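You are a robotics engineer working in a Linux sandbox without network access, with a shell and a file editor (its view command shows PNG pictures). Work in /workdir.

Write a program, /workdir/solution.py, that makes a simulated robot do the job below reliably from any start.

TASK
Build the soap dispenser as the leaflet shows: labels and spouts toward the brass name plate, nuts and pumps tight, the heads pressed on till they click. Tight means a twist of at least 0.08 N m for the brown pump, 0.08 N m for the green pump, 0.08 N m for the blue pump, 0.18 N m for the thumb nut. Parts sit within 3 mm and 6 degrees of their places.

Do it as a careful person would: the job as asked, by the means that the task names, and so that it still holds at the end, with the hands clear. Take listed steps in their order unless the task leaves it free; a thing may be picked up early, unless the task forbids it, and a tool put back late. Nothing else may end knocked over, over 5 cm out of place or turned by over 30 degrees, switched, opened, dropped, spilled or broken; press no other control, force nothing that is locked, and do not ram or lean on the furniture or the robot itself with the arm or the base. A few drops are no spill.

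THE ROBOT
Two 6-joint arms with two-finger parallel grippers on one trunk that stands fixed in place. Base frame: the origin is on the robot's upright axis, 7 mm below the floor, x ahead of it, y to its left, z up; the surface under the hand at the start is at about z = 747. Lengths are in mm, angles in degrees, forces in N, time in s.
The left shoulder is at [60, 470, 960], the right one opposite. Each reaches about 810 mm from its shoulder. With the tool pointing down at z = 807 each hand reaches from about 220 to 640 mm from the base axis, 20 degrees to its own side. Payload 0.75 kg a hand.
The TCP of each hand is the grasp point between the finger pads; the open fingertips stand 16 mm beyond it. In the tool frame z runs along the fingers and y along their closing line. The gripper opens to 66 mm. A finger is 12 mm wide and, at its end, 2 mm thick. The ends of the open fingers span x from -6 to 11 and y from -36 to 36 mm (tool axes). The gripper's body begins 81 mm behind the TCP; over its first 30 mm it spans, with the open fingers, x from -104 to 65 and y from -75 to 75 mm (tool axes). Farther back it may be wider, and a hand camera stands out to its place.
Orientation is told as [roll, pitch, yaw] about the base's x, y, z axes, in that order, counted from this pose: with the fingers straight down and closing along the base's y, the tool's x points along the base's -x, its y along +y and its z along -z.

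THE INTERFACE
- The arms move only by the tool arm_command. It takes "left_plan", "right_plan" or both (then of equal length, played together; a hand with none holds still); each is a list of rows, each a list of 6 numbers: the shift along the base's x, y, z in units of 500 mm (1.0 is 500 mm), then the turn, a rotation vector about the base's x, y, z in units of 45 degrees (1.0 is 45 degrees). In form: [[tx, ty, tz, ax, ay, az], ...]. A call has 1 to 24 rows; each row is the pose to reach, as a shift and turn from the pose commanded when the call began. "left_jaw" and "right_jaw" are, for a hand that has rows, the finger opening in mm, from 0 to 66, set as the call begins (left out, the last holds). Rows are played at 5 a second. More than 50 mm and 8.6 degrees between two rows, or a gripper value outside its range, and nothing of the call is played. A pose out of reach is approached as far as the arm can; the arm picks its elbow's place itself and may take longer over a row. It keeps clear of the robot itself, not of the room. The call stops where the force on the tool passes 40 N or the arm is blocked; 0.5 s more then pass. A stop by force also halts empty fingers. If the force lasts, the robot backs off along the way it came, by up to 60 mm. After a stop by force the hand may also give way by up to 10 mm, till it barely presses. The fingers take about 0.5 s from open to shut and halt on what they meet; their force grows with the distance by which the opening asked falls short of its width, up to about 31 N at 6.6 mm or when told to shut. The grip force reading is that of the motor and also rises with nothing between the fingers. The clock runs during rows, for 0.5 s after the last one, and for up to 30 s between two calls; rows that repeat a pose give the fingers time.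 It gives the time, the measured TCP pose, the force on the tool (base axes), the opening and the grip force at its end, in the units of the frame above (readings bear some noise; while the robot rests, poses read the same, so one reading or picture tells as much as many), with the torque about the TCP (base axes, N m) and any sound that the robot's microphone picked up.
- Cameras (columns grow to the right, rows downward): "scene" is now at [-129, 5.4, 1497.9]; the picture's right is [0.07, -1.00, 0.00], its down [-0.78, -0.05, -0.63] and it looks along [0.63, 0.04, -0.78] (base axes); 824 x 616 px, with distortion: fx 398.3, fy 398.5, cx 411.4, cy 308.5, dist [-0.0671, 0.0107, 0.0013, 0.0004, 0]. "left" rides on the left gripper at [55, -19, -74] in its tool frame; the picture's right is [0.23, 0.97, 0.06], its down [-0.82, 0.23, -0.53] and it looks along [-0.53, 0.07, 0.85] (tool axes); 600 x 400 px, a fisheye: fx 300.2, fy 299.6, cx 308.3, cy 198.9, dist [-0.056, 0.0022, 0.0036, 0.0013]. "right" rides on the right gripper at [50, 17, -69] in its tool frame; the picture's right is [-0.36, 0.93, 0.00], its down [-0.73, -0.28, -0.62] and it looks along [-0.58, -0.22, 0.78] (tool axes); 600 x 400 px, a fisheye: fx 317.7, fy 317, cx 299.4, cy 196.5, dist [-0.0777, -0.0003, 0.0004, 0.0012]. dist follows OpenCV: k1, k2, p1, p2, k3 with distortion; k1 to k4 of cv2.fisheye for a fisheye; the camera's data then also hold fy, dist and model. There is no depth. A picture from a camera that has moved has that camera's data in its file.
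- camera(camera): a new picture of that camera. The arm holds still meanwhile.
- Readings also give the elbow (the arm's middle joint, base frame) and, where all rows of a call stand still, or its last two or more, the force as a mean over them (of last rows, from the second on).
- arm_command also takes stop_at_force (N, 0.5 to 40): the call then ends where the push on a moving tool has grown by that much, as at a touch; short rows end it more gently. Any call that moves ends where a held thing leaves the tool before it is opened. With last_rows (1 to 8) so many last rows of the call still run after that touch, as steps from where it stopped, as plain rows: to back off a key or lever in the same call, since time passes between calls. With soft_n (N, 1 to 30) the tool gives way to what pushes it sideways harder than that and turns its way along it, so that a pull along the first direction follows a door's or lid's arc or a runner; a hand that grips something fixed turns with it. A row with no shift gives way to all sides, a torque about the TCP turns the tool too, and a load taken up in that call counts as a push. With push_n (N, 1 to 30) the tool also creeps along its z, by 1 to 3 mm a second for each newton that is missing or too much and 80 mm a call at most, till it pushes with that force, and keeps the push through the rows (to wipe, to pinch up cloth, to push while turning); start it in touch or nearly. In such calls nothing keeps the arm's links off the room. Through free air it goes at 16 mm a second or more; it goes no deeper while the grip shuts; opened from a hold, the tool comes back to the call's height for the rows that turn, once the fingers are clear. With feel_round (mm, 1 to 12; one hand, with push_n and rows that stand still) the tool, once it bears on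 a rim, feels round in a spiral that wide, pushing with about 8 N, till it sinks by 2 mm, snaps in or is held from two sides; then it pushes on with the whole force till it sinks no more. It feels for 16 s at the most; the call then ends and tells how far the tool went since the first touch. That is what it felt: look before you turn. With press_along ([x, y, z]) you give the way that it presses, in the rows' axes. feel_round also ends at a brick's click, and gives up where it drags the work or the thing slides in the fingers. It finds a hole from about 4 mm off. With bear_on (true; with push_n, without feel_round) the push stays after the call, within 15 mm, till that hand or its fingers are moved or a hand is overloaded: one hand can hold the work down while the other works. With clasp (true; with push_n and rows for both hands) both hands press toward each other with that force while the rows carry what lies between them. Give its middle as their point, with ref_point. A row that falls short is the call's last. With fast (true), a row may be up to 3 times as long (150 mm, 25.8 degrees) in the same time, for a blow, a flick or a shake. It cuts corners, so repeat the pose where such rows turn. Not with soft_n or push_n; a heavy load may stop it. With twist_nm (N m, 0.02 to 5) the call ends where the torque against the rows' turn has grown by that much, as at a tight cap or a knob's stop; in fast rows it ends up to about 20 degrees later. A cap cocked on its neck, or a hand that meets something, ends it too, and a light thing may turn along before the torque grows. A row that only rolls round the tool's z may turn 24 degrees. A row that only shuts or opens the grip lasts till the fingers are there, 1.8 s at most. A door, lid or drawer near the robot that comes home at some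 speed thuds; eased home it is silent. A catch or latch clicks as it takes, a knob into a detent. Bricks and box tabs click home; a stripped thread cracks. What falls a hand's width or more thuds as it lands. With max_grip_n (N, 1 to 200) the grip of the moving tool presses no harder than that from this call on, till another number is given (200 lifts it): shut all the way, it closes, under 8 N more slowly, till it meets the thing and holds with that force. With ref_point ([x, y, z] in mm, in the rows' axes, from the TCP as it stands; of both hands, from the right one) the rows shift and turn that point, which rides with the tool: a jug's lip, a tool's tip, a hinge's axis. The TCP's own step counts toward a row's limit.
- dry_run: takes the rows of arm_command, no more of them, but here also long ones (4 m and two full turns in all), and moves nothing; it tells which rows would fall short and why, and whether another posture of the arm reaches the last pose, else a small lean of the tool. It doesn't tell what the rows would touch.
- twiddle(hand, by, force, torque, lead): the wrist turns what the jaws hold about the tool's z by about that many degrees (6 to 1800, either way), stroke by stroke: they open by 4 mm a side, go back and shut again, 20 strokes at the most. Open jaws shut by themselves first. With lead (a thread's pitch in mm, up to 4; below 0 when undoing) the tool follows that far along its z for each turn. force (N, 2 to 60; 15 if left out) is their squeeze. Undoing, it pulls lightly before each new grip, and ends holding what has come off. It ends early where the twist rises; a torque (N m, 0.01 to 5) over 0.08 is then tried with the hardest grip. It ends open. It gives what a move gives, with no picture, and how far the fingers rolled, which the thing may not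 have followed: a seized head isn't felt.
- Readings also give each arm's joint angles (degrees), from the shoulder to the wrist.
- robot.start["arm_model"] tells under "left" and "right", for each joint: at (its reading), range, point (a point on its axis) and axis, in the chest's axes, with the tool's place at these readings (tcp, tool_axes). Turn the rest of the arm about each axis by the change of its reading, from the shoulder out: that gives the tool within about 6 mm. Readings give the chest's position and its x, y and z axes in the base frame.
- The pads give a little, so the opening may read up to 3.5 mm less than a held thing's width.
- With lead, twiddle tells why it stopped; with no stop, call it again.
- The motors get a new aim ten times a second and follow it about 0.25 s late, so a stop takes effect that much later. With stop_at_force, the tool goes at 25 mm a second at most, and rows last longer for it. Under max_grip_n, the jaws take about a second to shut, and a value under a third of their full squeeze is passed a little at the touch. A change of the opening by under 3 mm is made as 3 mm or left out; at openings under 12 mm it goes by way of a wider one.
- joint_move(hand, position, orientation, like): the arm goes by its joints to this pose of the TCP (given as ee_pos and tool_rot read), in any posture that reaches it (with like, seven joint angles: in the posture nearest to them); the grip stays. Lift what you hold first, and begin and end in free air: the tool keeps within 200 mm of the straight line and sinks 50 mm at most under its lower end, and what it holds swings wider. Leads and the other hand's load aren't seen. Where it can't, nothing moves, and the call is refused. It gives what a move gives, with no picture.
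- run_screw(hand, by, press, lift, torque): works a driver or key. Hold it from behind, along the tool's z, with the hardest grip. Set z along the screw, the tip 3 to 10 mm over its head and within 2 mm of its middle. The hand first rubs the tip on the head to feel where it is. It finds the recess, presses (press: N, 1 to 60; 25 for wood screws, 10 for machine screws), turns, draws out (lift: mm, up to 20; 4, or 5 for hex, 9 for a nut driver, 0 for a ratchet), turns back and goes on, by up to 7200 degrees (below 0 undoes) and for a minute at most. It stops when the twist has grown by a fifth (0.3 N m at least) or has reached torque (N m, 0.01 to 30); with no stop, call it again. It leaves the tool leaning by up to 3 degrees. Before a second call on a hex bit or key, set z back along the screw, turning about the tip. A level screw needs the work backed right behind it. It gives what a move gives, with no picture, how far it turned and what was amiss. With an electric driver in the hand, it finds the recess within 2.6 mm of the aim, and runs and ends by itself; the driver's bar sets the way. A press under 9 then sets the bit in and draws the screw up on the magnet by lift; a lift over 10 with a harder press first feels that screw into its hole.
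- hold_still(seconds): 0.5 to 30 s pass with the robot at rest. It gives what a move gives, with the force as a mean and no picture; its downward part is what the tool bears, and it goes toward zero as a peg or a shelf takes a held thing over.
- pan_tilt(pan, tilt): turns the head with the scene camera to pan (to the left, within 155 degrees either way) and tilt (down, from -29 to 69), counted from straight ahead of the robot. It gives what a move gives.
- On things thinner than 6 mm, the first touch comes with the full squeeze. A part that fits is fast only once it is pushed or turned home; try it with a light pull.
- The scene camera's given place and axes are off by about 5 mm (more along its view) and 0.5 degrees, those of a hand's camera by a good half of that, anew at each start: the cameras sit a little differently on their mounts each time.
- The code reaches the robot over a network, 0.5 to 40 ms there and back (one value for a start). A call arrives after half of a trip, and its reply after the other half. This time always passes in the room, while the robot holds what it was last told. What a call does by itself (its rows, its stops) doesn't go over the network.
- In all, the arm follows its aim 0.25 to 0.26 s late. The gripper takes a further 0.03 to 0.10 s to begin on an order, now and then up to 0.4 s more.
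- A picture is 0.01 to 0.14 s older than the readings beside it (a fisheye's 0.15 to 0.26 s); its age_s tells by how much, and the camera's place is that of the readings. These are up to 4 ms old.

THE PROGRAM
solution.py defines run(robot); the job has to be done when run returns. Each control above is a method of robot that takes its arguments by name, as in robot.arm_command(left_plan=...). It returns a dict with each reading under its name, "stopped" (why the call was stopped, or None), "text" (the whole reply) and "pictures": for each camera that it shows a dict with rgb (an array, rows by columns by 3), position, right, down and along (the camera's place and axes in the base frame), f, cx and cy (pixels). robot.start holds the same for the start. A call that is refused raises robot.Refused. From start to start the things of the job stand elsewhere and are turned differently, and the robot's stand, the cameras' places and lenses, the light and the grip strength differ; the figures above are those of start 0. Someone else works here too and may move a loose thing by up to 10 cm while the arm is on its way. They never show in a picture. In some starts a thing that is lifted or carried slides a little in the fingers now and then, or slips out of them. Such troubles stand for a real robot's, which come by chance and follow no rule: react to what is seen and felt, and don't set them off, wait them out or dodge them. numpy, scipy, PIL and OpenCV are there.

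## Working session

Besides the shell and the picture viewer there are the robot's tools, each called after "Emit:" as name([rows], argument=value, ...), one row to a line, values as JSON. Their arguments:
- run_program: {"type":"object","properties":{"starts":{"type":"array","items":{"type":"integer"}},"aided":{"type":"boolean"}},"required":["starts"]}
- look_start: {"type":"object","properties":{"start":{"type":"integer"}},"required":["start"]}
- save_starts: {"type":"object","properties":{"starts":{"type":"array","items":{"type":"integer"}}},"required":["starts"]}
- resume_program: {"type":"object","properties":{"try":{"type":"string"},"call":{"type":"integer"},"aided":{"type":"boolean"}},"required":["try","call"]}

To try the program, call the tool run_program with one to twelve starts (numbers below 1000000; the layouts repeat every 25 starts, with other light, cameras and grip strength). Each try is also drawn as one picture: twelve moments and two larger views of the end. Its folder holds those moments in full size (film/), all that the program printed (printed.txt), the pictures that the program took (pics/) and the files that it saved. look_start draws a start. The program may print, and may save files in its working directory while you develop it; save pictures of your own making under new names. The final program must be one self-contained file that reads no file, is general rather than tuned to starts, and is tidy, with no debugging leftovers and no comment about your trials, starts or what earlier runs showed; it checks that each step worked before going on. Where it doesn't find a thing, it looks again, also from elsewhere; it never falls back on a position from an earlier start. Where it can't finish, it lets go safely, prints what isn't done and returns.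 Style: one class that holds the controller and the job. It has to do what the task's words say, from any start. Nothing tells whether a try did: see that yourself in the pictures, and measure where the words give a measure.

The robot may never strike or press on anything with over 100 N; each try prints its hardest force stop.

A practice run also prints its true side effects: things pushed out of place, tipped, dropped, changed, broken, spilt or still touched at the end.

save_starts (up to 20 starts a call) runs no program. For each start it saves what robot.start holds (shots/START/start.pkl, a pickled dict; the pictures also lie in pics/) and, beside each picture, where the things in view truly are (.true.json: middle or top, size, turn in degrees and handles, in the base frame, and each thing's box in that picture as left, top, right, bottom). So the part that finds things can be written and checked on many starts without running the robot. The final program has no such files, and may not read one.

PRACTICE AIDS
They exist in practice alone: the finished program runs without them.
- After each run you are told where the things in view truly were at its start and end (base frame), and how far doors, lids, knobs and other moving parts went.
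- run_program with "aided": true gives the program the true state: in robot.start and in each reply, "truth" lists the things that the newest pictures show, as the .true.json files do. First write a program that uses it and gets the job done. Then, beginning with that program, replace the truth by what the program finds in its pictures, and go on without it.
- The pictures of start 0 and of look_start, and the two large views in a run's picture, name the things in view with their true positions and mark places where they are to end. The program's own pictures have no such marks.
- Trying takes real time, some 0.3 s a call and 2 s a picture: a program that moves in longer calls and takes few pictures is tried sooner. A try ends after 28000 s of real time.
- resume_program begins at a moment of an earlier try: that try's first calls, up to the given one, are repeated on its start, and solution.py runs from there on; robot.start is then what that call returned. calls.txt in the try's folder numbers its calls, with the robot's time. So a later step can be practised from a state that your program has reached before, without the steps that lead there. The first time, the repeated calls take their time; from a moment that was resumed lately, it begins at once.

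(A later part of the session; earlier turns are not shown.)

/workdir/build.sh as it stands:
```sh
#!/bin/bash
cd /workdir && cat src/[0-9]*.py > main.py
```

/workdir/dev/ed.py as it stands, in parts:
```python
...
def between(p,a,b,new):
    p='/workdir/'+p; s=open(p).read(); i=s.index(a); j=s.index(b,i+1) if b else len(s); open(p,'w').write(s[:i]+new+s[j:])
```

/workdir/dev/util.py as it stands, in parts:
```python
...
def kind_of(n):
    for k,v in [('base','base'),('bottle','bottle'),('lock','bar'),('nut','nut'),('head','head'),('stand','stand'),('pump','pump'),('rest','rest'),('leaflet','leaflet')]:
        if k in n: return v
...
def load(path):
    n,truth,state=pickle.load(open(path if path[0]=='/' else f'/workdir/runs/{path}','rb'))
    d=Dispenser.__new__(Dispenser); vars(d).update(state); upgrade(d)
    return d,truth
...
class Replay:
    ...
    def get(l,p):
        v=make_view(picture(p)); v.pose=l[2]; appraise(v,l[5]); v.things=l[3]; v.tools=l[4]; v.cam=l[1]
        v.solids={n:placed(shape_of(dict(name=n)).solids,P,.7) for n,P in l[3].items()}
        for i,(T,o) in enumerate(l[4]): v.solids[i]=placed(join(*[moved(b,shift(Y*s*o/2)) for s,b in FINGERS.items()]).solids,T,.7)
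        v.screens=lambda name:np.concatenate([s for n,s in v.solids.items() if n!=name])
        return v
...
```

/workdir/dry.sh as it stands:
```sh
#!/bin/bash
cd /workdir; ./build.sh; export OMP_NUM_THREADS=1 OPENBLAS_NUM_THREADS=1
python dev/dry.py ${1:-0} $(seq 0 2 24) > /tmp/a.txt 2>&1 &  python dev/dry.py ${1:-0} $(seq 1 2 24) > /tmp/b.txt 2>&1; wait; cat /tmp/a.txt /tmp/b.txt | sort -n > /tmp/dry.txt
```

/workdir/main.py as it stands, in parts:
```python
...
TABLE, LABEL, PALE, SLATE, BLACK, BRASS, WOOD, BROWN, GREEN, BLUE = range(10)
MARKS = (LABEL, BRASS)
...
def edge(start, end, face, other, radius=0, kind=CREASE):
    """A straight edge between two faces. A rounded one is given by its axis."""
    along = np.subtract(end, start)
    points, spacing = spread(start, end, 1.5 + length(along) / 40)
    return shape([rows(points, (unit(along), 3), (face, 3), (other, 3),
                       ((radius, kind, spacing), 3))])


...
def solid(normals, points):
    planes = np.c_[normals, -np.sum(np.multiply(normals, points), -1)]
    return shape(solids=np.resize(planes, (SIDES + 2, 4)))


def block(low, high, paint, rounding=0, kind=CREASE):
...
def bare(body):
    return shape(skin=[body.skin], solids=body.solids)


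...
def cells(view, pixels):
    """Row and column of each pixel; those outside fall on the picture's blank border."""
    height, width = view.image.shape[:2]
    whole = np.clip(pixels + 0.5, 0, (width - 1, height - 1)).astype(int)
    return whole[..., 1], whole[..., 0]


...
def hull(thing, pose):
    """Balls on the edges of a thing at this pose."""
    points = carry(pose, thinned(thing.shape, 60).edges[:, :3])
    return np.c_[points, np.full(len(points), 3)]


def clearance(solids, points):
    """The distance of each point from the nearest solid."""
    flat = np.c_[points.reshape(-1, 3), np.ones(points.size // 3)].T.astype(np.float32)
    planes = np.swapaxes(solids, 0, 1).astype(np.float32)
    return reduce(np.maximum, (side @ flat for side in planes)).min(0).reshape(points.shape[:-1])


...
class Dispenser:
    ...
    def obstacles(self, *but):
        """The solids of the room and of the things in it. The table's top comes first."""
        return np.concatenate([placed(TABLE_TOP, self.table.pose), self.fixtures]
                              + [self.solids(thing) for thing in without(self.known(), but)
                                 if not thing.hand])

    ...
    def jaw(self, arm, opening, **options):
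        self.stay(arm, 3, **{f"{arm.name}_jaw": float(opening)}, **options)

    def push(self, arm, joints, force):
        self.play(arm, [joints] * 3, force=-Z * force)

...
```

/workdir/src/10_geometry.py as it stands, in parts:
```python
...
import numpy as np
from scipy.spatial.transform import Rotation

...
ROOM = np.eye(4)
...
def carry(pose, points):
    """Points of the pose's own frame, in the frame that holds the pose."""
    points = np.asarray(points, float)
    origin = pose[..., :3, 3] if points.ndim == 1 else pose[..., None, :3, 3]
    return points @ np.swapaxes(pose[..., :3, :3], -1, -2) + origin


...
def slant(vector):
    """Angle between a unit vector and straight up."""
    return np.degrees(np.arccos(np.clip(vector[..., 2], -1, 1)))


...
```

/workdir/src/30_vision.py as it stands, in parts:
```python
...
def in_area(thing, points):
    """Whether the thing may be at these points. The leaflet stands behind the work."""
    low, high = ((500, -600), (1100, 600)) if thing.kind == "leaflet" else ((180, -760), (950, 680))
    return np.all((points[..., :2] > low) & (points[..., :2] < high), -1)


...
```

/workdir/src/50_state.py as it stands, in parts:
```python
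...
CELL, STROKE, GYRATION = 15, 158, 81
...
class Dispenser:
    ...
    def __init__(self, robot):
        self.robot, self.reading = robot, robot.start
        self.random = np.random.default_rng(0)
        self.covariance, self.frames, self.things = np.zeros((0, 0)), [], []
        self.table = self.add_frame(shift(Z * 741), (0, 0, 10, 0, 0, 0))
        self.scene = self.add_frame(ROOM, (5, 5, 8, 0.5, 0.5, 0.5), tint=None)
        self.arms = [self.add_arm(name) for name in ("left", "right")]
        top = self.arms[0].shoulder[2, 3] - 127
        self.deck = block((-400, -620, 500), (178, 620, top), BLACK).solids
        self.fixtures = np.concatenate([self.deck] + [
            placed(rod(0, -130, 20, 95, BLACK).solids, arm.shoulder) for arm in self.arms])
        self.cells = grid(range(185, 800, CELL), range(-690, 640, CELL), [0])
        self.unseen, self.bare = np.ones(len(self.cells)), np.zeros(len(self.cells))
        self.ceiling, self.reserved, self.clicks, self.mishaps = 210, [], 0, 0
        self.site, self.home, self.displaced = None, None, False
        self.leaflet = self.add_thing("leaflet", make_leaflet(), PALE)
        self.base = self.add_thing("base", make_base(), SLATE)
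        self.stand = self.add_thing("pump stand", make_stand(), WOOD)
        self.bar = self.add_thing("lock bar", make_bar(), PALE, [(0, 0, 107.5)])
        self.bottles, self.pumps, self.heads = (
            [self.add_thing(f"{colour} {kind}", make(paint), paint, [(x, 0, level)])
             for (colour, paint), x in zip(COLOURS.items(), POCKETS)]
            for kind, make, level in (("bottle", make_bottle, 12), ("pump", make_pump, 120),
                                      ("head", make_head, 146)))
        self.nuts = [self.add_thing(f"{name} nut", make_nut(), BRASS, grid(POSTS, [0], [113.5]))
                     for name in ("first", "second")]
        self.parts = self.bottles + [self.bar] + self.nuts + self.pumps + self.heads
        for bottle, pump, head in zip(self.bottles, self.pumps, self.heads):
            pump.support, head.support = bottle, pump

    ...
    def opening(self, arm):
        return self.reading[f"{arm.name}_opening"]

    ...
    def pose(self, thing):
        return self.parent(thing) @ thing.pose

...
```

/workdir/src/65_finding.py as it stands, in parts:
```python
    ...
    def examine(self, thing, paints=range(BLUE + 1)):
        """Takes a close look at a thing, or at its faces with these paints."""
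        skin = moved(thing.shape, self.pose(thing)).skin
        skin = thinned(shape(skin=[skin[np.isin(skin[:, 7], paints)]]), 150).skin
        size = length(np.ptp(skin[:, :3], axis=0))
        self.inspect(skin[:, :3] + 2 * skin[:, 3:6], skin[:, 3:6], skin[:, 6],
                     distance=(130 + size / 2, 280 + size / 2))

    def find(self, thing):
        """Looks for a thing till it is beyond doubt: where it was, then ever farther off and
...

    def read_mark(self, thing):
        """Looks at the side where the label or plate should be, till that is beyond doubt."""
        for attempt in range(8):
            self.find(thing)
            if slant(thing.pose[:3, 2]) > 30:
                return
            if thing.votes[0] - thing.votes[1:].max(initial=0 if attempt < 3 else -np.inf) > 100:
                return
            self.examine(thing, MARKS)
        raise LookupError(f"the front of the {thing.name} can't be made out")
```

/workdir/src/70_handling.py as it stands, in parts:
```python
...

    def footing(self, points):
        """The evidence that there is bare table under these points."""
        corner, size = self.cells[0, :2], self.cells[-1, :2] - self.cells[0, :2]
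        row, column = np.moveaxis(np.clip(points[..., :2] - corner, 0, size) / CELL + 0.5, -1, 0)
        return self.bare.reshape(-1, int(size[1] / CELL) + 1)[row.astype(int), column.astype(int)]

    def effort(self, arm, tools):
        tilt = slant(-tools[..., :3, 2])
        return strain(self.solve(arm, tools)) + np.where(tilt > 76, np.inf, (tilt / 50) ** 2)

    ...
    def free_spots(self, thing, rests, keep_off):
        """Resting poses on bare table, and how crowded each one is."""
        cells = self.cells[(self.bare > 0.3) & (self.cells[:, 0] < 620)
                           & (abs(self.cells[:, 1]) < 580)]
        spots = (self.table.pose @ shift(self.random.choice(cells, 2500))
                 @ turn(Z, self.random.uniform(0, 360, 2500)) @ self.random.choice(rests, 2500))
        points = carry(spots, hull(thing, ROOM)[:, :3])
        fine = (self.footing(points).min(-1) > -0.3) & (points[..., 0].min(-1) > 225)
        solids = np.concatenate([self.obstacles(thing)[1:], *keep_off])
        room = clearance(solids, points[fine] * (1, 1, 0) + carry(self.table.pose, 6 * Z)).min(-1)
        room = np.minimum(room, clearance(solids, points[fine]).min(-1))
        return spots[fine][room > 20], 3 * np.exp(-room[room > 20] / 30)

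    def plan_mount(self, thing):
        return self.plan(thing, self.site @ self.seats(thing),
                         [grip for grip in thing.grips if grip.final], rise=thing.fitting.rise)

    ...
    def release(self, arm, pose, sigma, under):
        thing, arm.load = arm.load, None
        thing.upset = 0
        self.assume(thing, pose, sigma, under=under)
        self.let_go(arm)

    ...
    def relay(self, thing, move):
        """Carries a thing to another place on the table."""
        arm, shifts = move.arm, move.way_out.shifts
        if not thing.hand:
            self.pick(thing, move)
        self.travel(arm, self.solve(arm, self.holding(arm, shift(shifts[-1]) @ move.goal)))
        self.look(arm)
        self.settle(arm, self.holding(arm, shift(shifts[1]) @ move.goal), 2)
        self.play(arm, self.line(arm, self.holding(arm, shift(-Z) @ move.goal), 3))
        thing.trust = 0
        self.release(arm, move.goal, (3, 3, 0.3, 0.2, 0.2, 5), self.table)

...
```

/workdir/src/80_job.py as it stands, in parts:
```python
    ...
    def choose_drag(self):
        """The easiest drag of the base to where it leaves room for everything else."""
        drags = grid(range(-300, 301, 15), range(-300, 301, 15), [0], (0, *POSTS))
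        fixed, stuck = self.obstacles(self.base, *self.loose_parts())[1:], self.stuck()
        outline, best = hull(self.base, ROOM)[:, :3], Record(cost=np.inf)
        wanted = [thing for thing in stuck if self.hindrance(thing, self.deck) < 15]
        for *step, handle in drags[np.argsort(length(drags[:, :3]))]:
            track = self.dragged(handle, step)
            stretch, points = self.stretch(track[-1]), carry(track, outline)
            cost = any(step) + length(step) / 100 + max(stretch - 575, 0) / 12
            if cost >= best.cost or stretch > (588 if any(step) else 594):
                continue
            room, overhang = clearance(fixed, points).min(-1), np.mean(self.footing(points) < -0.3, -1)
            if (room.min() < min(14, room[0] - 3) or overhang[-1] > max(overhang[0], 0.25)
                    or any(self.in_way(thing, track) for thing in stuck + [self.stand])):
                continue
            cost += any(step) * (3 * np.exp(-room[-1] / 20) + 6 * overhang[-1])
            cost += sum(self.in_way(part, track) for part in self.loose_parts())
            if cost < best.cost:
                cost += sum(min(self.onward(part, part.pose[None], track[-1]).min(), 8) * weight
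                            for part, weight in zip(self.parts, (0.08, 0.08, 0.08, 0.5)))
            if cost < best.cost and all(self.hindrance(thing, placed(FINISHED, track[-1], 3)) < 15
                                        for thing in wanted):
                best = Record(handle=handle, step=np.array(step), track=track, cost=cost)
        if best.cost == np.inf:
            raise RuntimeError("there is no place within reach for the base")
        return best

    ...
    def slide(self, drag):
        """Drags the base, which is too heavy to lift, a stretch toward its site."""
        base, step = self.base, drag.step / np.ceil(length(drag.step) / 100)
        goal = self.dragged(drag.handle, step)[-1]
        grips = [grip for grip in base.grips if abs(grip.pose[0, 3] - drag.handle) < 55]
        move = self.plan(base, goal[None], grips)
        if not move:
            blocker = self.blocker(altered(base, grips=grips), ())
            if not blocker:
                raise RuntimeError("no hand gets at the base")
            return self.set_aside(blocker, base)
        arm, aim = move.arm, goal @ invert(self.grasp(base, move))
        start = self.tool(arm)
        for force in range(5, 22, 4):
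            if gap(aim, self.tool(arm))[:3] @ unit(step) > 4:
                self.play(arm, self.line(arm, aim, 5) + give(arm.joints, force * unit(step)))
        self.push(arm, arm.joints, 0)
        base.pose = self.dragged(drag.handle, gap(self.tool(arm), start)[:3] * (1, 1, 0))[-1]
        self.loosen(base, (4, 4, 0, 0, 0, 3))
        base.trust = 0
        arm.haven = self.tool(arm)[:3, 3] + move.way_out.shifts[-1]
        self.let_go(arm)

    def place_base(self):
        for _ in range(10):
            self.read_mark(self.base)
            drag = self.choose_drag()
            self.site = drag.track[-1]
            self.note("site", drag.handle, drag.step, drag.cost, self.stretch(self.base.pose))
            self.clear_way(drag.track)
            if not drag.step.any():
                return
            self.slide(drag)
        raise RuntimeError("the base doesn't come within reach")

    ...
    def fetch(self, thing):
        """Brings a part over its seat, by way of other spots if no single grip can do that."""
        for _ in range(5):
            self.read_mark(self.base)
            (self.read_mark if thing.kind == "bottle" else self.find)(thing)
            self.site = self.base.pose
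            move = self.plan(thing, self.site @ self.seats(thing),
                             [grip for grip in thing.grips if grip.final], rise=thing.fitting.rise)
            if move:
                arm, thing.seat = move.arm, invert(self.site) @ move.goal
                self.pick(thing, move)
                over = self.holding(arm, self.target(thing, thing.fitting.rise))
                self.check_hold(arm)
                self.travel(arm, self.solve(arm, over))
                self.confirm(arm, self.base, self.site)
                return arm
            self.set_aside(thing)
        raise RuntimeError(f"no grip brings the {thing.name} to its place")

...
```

View /workdir/v/a.png

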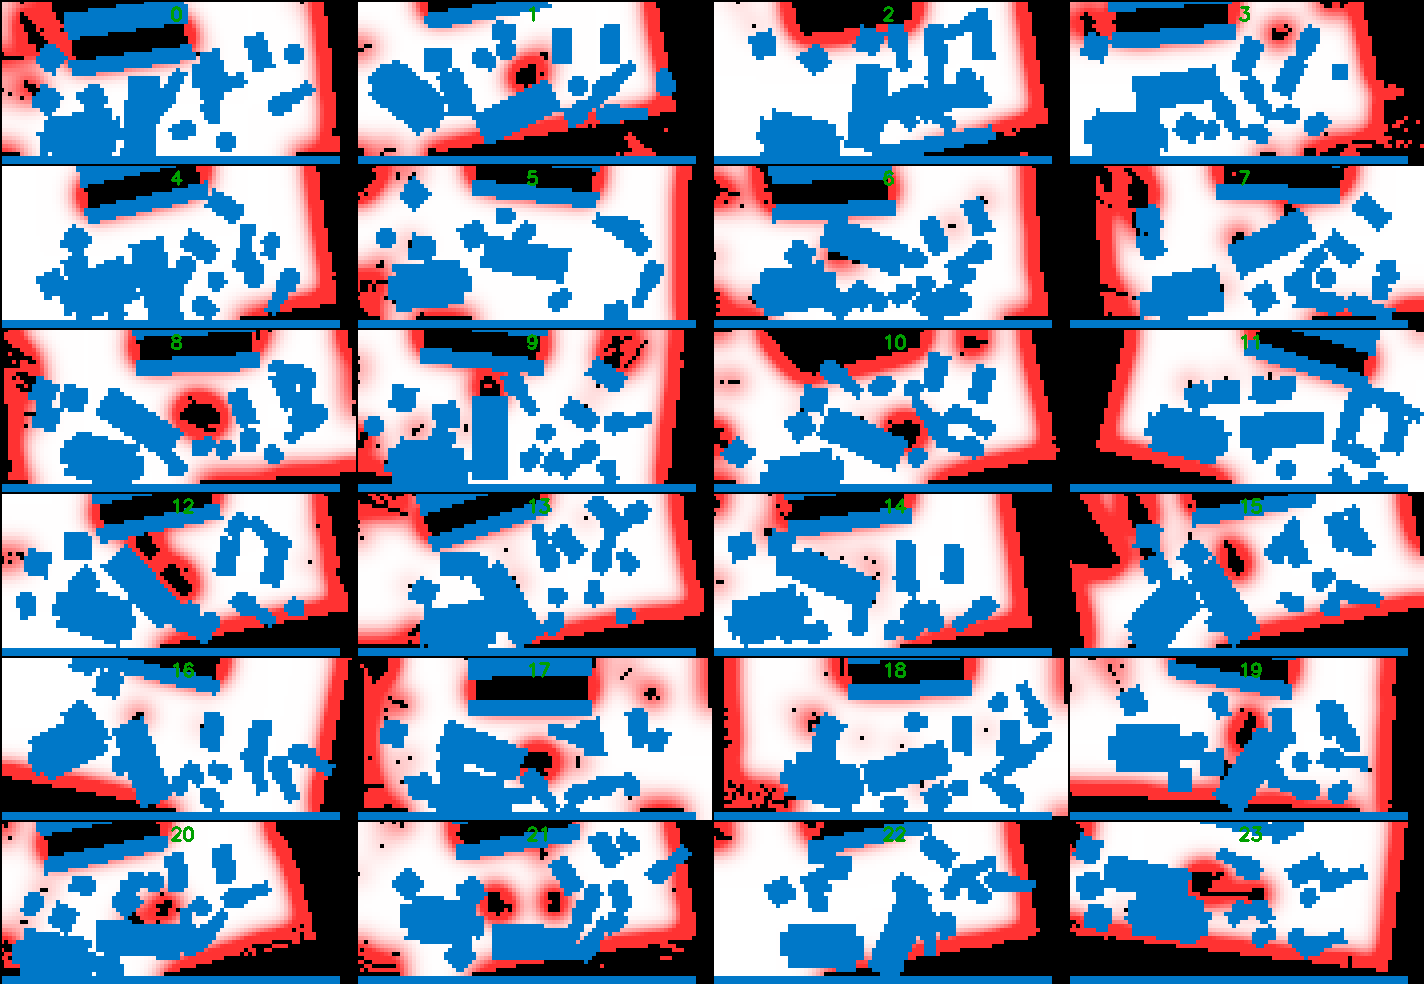

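View /workdir/v/b.png

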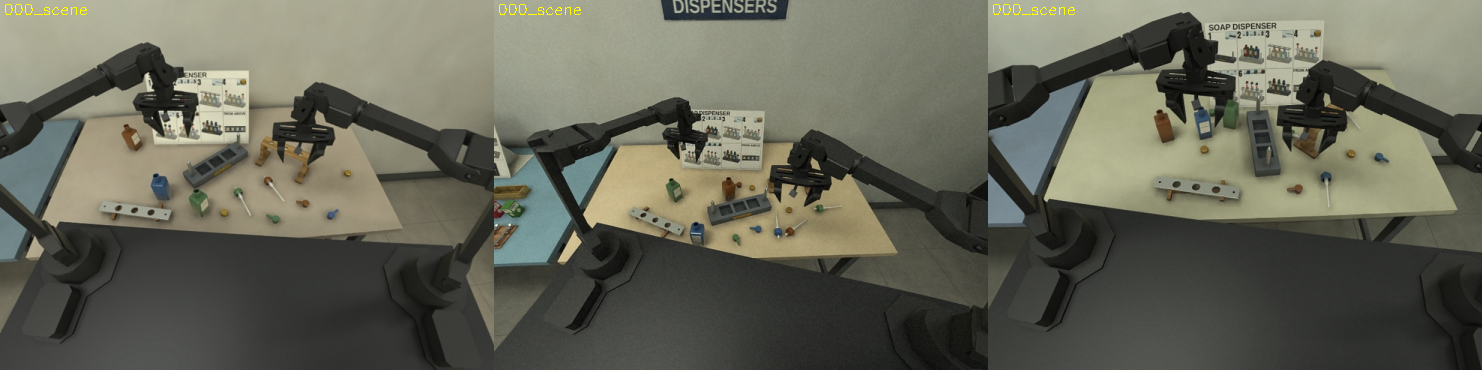

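```bash
cd /workdir && cat > dev/t33.py <<'E'
from util import *
ims=[]
for i in range(24):
    r=glob.glob(f'/workdir/runs/03[56]_start{i}')[0]; f=r+'/rB.pkl'
    if not os.path.exists(f): f=sorted(glob.glob(r+'/trouble*.pkl'))[0]
    d,_=load(f); ny=len(set(d.cells[:,1]))
    B=d.bare.reshape(-1,ny)
    O=cv2.morphologyEx(np.uint8(B>.3),cv2.MORPH_OPEN,np.ones((5,5)),borderValue=0)
    H=cv2.fillConvexPoly(0*O,cv2.convexHull(cv2.findNonZero(O)),1)
    im=np.dstack([255*H,255*O,255*(B>.3)])
    im=cv2.resize(im[::-1,::-1].astype(np.uint8),None,fx=4,fy=4,interpolation=0); cv2.putText(im,str(i),(170,20),0,.6,(0,160,0),2); im[:2]=0; im[:,:2]=0
    ims.append(im)
cv2.imwrite('/workdir/v/a.png',np.vstack([np.hstack(ims[i:i+4]) for i in range(0,24,4)]))
E
cd dev && python t33.py
```

```text
(no output)
```

View /workdir/v/a.png

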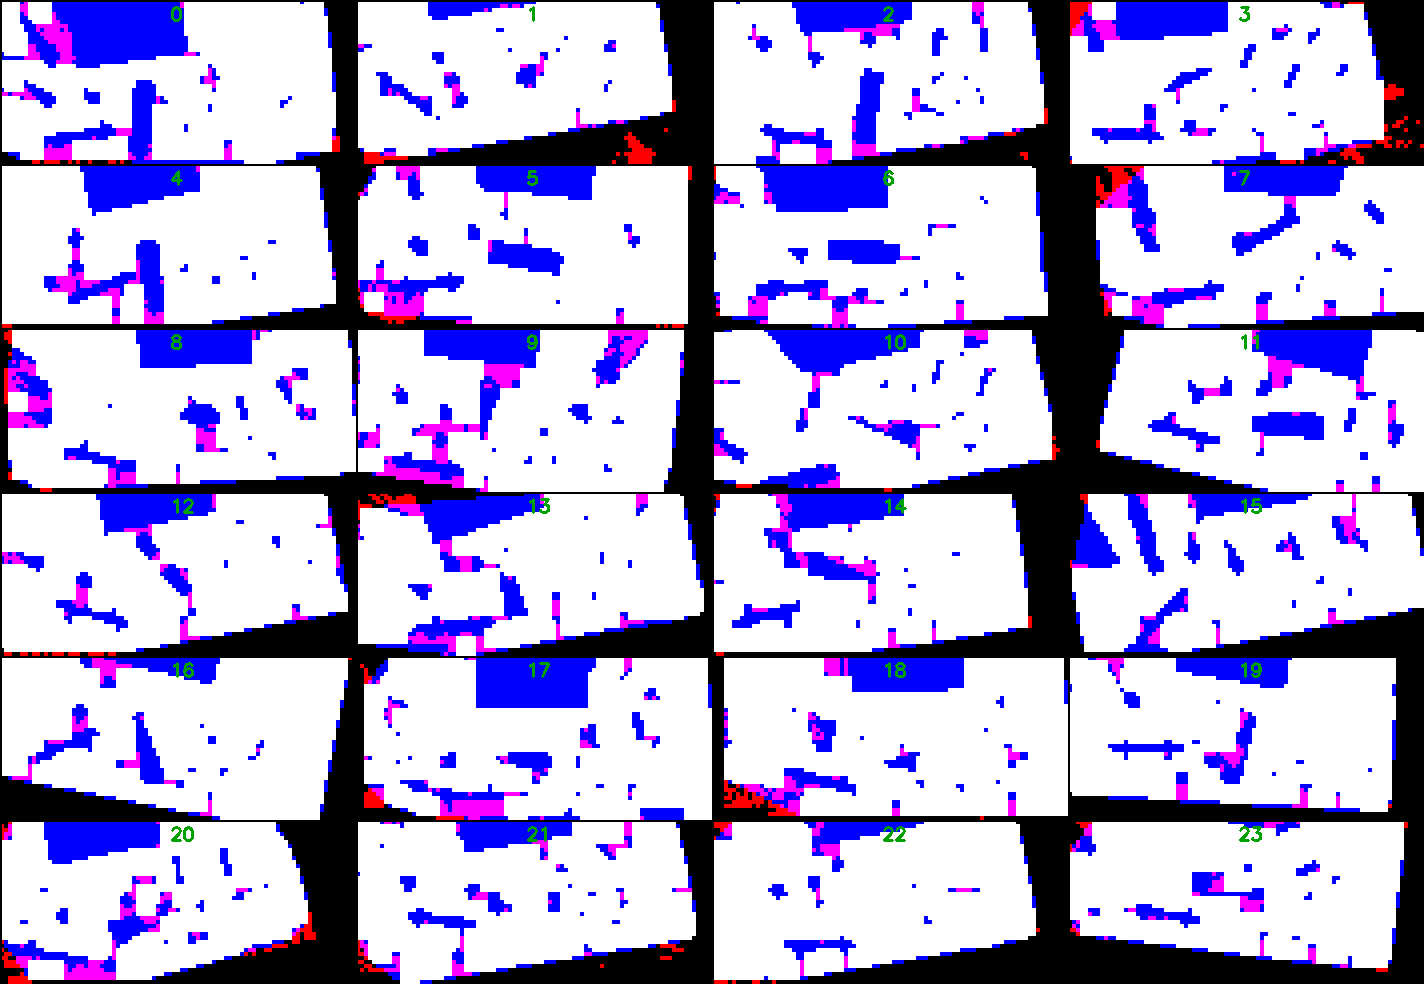

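```bash
cd /workdir && ./e <<'E'
sub('src/10_geometry.py','from scipy.spatial.transform import Rotation','from scipy.spatial import ConvexHull\nfrom scipy.spatial.transform import Rotation')
sub('src/50_state.py','block((-400, -620, 500), (178, 620, top), BLACK)','block((-400, -620, top - 66), (177, 620, top), BLACK)')
sub('src/30_vision.py','((180, -760), (950, 680))','((165, -760), (950, 680))')
between('src/70_handling.py','    def footing(','    def effort(','''    def table_edge(self):
        """The outline of the bare table that has been seen, as an upright solid."""
        bare = np.uint8(self.bare > 0.3).reshape(len(set(self.cells[:, 0])), -1)
        bare = cv2.morphologyEx(bare, cv2.MORPH_OPEN, np.ones((5, 5)), borderValue=0)
        return np.insert(ConvexHull(self.cells[bare.ravel() > 0, :2]).equations, 2, 0, 1)[None]

''')
between('src/70_handling.py','        fine = (self.footing(points)','    def plan_mount(','''        margin = -clearance(self.table_edge(), points).max(-1) - (45 if thing.round else 30)
        solids = np.concatenate([self.obstacles(thing)[1:], *keep_off])
        shadows = points * (1, 1, 0) + carry(self.table.pose, 6 * Z)
        room = np.minimum(clearance(solids, shadows), clearance(solids, points)).min(-1)
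        fine = (room > 20) & (margin > 0)
        return spots[fine], 3 * np.exp(-room[fine] / 30) + 4 * np.exp(-margin[fine] / 30)

''')
sub('src/70_handling.py','"""Resting poses on bare table, and how crowded each one is."""','"""Resting poses on bare table, and their costs for being near other things or the edge."""')
sub('src/70_handling.py','''        thing.trust = 0
        self.release(arm, move.goal''','''        self.push(arm, arm.joints, 0)
        self.jaw(arm, self.opening(arm) + 4)
        thing.trust = 0
        self.release(arm, move.goal''')
sub('src/80_job.py','''        outline, best = hull(self.base, ROOM)[:, :3], Record(cost=np.inf)
''','''        corners, top, best = hull(self.base, ROOM)[:, :3], self.table_edge(), Record(cost=np.inf)
''')
sub('src/80_job.py','carry(track, outline)','carry(track, corners)')
sub('src/80_job.py','''            room, overhang = clearance(fixed, points).min(-1), np.mean(self.footing(points) < -0.3, -1)
''','''            room = clearance(fixed, points).min(-1)
            overhang = np.mean(clearance(top, points) > CELL / 2, -1)
''')
between('src/80_job.py','''            self.read_mark(self.base)
            (self.read_mark''','''            if move:
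                arm, thing.seat''','''            if not self.read_mark(self.base):
                raise LookupError("the name plate can't be made out")
            sure = self.read_mark(thing)
            self.site = self.base.pose
            move = sure and self.plan_mount(thing)
''')
s=open('src/65_finding.py').read()
s=s[:s.index('    def read_mark')]+'''    def read_mark(self, thing):
        """Finds a thing and its label or plate, and tells whether its front is beyond doubt."""
        for attempt in range(7):
            self.find(thing)
            lead = thing.votes[0] - thing.votes[1:].max(initial=0 if attempt < 3 else -np.inf)
            if lead > 100 or len(thing.twins) == 1 or slant(thing.pose[:3, 2]) > 30:
                return True
            self.examine(thing, MARKS)
        return False
'''
open('src/65_finding.py','w').write(s)
E
cat e; sed -n '/def table_edge/,/def effort/p;/def free_spots/,/def onward/p' src/70_handling.py; sed -n '/def fetch/,/def check_hold/p' src/80_job.py; cat > dev/t34.py <<'E'
from util import *
for r in sorted(glob.glob('/workdir/runs/0[23][0-9]_start*/log.pkl')):
    log=pickle.load(open(r,'rb')); seen=set()
    for n,nm,k,o in log:
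        for t in o.get('truth',[]):
            if kind_of(t['name']) in('nut','head','bottle','bar','stand') and t.get('tilt',0)>60:
                key=(t['name'],int(t['tilt']>135))
                if key not in seen: seen.add(key); print(r[14:-8],n,t['name'],t['tilt'],t['centre'])
E
cd dev; python t34.py
```

```text
#!/bin/bash
cd /workdir; PYTHONPATH=dev:$PYTHONPATH python -c "from ed import *
exec(open('/dev/stdin').read())"
    def table_edge(self):
        """The outline of the bare table that has been seen, as an upright solid."""
        bare = np.uint8(self.bare > 0.3).reshape(len(set(self.cells[:, 0])), -1)
        bare = cv2.morphologyEx(bare, cv2.MORPH_OPEN, np.ones((5, 5)), borderValue=0)
        return np.insert(ConvexHull(self.cells[bare.ravel() > 0, :2]).equations, 2, 0, 1)[None]

    def effort(self, arm, tools):
    def free_spots(self, thing, rests, keep_off):
        """Resting poses on bare table, and their costs for being near other things or the edge."""
        cells = self.cells[(self.bare > 0.3) & (self.cells[:, 0] < 620)
                           & (abs(self.cells[:, 1]) < 580)]
        spots = (self.table.pose @ shift(self.random.choice(cells, 2500))
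                 @ turn(Z, self.random.uniform(0, 360, 2500)) @ self.random.choice(rests, 2500))
        points = carry(spots, hull(thing, ROOM)[:, :3])
        margin = -clearance(self.table_edge(), points).max(-1) - (45 if thing.round else 30)
        solids = np.concatenate([self.obstacles(thing)[1:], *keep_off])
        shadows = points * (1, 1, 0) + carry(self.table.pose, 6 * Z)
        room = np.minimum(clearance(solids, shadows), clearance(solids, points)).min(-1)
        fine = (room > 20) & (margin > 0)
        return spots[fine], 3 * np.exp(-room[fine] / 30) + 4 * np.exp(-margin[fine] / 30)

    def plan_mount(self, thing):
        return self.plan(thing, self.site @ self.seats(thing),
                         [grip for grip in thing.grips if grip.final], rise=thing.fitting.rise)

    def onward(self, thing, poses, site):
    def fetch(self, thing):
        """Brings a part over its seat, by way of other spots if no single grip can do that."""
        for _ in range(5):
            if not self.read_mark(self.base):
                raise LookupError("the name plate can't be made out")
            sure = self.read_mark(thing)
            self.site = self.base.pose
            move = sure and self.plan_mount(thing)
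            if move:
                arm, thing.seat = move.arm, invert(self.site) @ move.goal
                self.pick(thing, move)
                over = self.holding(arm, self.target(thing, thing.fitting.rise))
                self.check_hold(arm)
                self.travel(arm, self.solve(arm, over))
                self.confirm(arm, self.base, self.site)
                return arm
            self.set_aside(thing)
        raise RuntimeError(f"no grip brings the {thing.name} to its place")

    def check_hold(self, arm):
034_start0 156 green bottle 86 [344.0, 305.0, 775.0]
034_start11 218 lock bar 176 [338.0, -230.0, 759.0]
034_start3 170 blue bottle 90 [509.0, 500.0, 755.0]
035_start3 244 thumb nut 91 [472.0, 107.0, 861.0]
```

```bash
cd /workdir && cp /tmp/dry.txt /tmp/dry_old.txt; ./dry.sh 0; cut -c1-220 /tmp/dry.txt
```

```text
Still running in the background as job /tmp/bash_jobs.1000/be74cd13cc6e (pid 7246).
```

```bash
cd /workdir && cut -c1-220 /tmp/a.txt /tmp/b.txt; top -bn1 | head -12; cut -c1-120 /tmp/dry_old.txt | head -8; cat dev/dry.py
```

```text
0 FAIL cpu 108 moves 3 rows 8192 site0[0 0]0.4 st:r3.2 2N:r3.7 TROUBLE(the pump stand is nowhere to be seen) site-116[0 0]0.4 TROUBLE(the pump stand is nowhere to be seen) site-116[0 0]0.4 TROUBLE(the pump stand is nowhe
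2 FAIL cpu 113 moves 4 rows 8362 site-116[-15  90]2.8 st:r5.8 bP:r6.9 TROUBLE(the pump stand is nowhere to be seen) site-116[-15  90]2.8 TROUBLE(the pump stand is nowhere to be seen) site-116[-15  90]2.8 TROUBLE(the pump
4 FAIL cpu 115 moves 3 rows 8074 site-116[-15 -30]2.4 st:r4.4 rP:r5.6 bH:r4.2 TROUBLE(the pump stand is nowhere to be seen) site-116[-15 -30]2.4 TROUBLE(the pump stand is nowhere to be seen) site-116[-15 -30]2.4 TROUBLE(
6 FAIL cpu 107 moves 3 rows 8208 site116[-60  90]2.4 st:r4.0 rP:r7.5 bP:r5.4 TROUBLE(the pump stand is nowhere to be seen) site116[-60  90]2.4 TROUBLE(the pump stand is nowhere to be seen) site116[-60  90]2.4 TROUBLE(the
8 FAIL cpu 49 moves 2 rows 4390 site0[-60 195]4.3 rB:l1.8 base:r1.6 TROUBLE(the base is nowhere to be seen) TROUBLE(the base is nowhere to be seen) TROUBLE(the base is nowhere to be seen) TROUBLE(the base is nowhere to b
10 FAIL cpu 50 moves 1 rows 4110 site0[-75  45]2.3 base:l1.3 TROUBLE(the base is nowhere to be seen) TROUBLE(the base is nowhere to be seen) TROUBLE(the base is nowhere to be seen) TROUBLE(the base is nowhere to be seen)
12 FAIL cpu 96 moves 6 rows 8493 site0[-90  90]4.6 gB:l1.8 st:r4.2 rP:r5.1 rH:r8.4 bH:l2.5 TROUBLE(the pump stand is nowhere to be seen) site0[-90  90]2.6 TROUBLE(the pump stand is nowhere to be seen) site0[-90  90]2.6 T
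14 FAIL cpu 101 moves 5 rows 8508 site116[-90  45]2.9 st:r3.5 rP:r5.9 gB:l2.8 gP:l7.3 bP:r5.4 TROUBLE(the pump stand is nowhere to be seen) site116[-60  30]2.0 TROUBLE(the pump stand is nowhere to be seen) site116[-60  3
16 FAIL cpu 100 moves 3 rows 8270 site-116[-75  30]2.7 rP:r7.0 st:r3.5 gP:r4.4 TROUBLE(the pump stand is nowhere to be seen) site-116[-75  30]2.7 TROUBLE(the pump stand is nowhere to be seen) site-116[-75  30]2.7 TROUBLE
18 FAIL cpu 142 moves 2 rows 8734 site-116[-75 -90]4.8 st:r3.7 bP:r4.6 TROUBLE(the pump stand is nowhere to be seen) site-116[-75 -90]4.8 TROUBLE(the pump stand is nowhere to be seen) site-116[-75 -90]4.8 TROUBLE(the pum
1 FAIL cpu 129 moves 7 rows 8820 site0[-120  -45]3.4 1N:r1.9 st:r7.6 gP:r6.1 TROUBLE(the pump stand is nowhere to be seen) site0[-120  -45]2.4 TROUBLE(the pump stand is nowhere to be seen) site0[-120  -45]2.4 TROUBLE(the
3 FAIL cpu 48 moves 1 rows 4366 site-116[ 30 165]2.9 base:l0.7 TROUBLE(the base is nowhere to be seen) TROUBLE(the base is nowhere to be seen) TROUBLE(the base is nowhere to be seen) TROUBLE(the base is nowhere to be see
5 FAIL cpu 105 moves 3 rows 8217 site0[-75  30]2.7 1N:r2.4 st:r5.2 rP:r3.8 TROUBLE(the pump stand is nowhere to be seen) site0[-75  30]2.7 TROUBLE(the pump stand is nowhere to be seen) site0[-75  30]2.7 TROUBLE(the pump 
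7 FAIL cpu 53 moves 2 rows 4681 site0[ -30 -105]5.9 gP:r6.9 base:r1.5 TROUBLE(the base is nowhere to be seen) TROUBLE(the base is nowhere to be seen) TROUBLE(the base is nowhere to be seen) TROUBLE(the base is nowhere to
9 FAIL cpu 54 moves 2 rows 4554 site116[ -60 -120]3.5 rP:l4.4 base:l0.9 TROUBLE(the base is nowhere to be seen) TROUBLE(the base is nowhere to be seen) TROUBLE(the base is nowhere to be seen) TROUBLE(the base is nowhere 
11 FAIL cpu 59 moves 2 rows 4372 site-116[-45  30]4.9 2N:r2.1 base:r0.9 TROUBLE(the base is nowhere to be seen) TROUBLE(the base is nowhere to be seen) TROUBLE(the base is nowhere to be seen) TROUBLE(the base is nowhere 
13 FAIL cpu 103 moves 2 rows 7984 site116[-120   30]2.8 st:r7.0 rP:r6.0 TROUBLE(the pump stand is nowhere to be seen) site116[-120   30]2.8 TROUBLE(the pump stand is nowhere to be seen) site116[-120   30]2.8 TROUBLE(the 
15 FAIL cpu 46 moves 1 rows 4700 site0[-165   30]3.6 base:r1.7 TROUBLE(the base is nowhere to be seen) TROUBLE(the base is nowhere to be seen) TROUBLE(the base is nowhere to be seen) TROUBLE(the base is nowhere to be see
17 FAIL cpu 47 moves 2 rows 4366 site-116[ 90 225]4.8 gB:l1.7 base:l1.0 TROUBLE(the base is nowhere to be seen) TROUBLE(the base is nowhere to be seen) TROUBLE(the base is nowhere to be seen) TROUBLE(the base is nowhere 
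19 FAIL cpu 91 moves 3 rows 8539 site116[-150  -60]3.9 rP:r7.4 st:r3.3 gP:r4.7 TROUBLE(the pump stand is nowhere to be seen) site116[-150  -60]3.9 TROUBLE(the pump stand is nowhere to be seen) site116[-150  -60]3.9 TROUB
21 FAIL cpu 96 moves 2 rows 8231 site0[-150  -30]2.8 st:r7.2 rP:r14.5 TROUBLE(the pump stand is nowhere to be seen) site0[-150  -30]2.9 TROUBLE(the pump stand is nowhere to be seen) site0[-150  -30]2.9 TROUBLE(the pump s
23 FAIL cpu 55 moves 3 rows 4844 site116[ 15 285]7.1 rB:l2.3 bB:l3.2 base:r2.1 TROUBLE(the base is nowhere to be seen) TROUBLE(the base is nowhere to be seen) TROUBLE(the base is nowhere to be seen) TROUBLE(the base is n
top - 11:38:20 up  4:32,  0 users,  load average: 1.18, 1.67, 1.28
Tasks: 84 total, 2 running, 82 sleep, 0 d-sleep, 0 stopped, 0 zombie
%Cpu(s): 51.2 us,  0.0 sy,  0.0 ni, 48.8 id,  0.0 wa,  0.0 hi,  0.0 si,  0.0 st 
MiB Mem :   3984.7 total,   3206.9 free,    477.2 used,    556.4 buff/cache     
MiB Swap:      0.0 total,      0.0 free,      0.0 used.   3507.5 avail Mem 

  PID USER      PR  NI    VIRT    RES    SHR S  %CPU  %MEM     TIME+ COMMAND
 7252 agent     20   0  489816 188080  49020 R  99.3   4.6  16:20.17 python3.13
    1 root      10 -10   66620  14192  10044 S   0.0   0.3   1:18.16 process_a+
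    2 root      20   0       0      0      0 S   0.0   0.0   0:00.00 kthreadd
    3 root      20   0       0      0      0 S   0.0   0.0   0:00.00 pool_work+
    4 root       0 -20       0      0      0 I   0.0   0.0   0:00.00 kworker/R+
0 OK cpu 8 moves 17 rows 3044 site-116[0 0]0.4 st:r2.4 2N:r3.4 st:r1.0 rB:l1.1 gB:l0.7 bB:l1.1 bar:l1.8 1N:r3.0 2N:l3.1 
1 FAIL cpu 39 moves 2 rows 153 site0[-120  -45]3.4 1N:r1.8 gP:r14.9 TROUBLE(no free way for the right hand) TROUBLE(no f
2 OK cpu 12 moves 20 rows 3272 site-116[-15  90]2.8 st:r3.6 bP:r6.2 st:r2.5 base:l1.4 site-116[0 0]0.8 rB:l3.9 rB:l0.7 g
3 OK cpu 15 moves 19 rows 2880 site-116[ 30 165]2.9 base:l0.8 site116[-60  15]1.8 base:l1.1 site-116[0 0]0.2 rB:l0.9 gB:
4 OK cpu 10 moves 17 rows 2879 site-116[-15 -30]2.5 st:r2.8 rP:r4.9 bH:r3.7 st:r1.0 base:r0.9 site116[0 0]0.5 rB:l0.9 gB
5 OK cpu 12 moves 17 rows 2893 site0[-75  30]2.7 1N:l2.0 rP:r12.3 base:r1.3 site-116[0 0]0.8 rB:l0.8 gB:l0.8 bB:l1.8 bB:
6 OK cpu 17 moves 21 rows 3206 site116[-60  90]2.4 rP:r11.6 st:r2.1 bP:r5.1 st:r0.9 base:r1.0 site116[-30  45]1.9 base:r
7 OK cpu 15 moves 18 rows 2808 site0[ -30 -105]5.8 gP:r6.3 base:r1.6 site0[-15 -30]4.2 base:r1.1 site-116[0 0]2.3 rB:r0.
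from util import *
import traceback
class Dry(Dispenser):
    def note(s,w,*a):
        if w=='move': s.out.append(f"{short(a[0])}{a[1].name[0]}{a[2]:.1f}"); s.moves+=1
        if w=='site': s.out.append(f'site{a[0]:.0f}{a[1][:2].astype(int)}{a[2]:.1f}')
        if w=='trouble': s.out.append('TROUBLE('+str(sys.exc_info()[1])+')')
    def look(s,arm=None):
        s.looks+=1
        for t in s.things: t.fit=.8
    def play(s,arm,path,jaw=None,force=None,**o):
        arm.joints=np.array(path[-1]); s.rows+=len(path)+3.5
        if force is not None and force.any(): s.clicks+=1
        if jaw is not None: s.reading[arm.name+'_opening']=jaw
        return False
    def roll(s,arm,angle,*a,**o): arm.joints=np.r_[arm.joints[:5],min(angle,160)]; return True
    def jaw(s,arm,o): s.reading[arm.name+'_opening']=o or arm.grip.width-1
    def twist(s,arm): return .4
    def seated(s,t): return True
if __name__=='__main__':
  import io,contextlib
  for i in map(int,sys.argv[2:]):
    d=surveyed(i); d.__class__=Dry; d.out=[]; d.looks=d.rows=d.moves=0; d.robot=Record(Refused=KeyError); d.random=np.random.default_rng(int(sys.argv[1])); t0=time.time()
    for t in [d.base]+d.bottles: t.votes[0]+=1000
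    with contextlib.redirect_stdout(io.StringIO()):
        try: d.build()
        except Exception: d.out.append(traceback.format_exc())
    print(i,'OK' if all(t.done for t in d.parts) else 'FAIL',f'cpu {time.time()-t0:.0f} moves {d.moves} rows {d.rows:.0f}',' '.join(d.out)[:420],flush=True)
    topmap(d,f'/tmp/top{i}.png')
```

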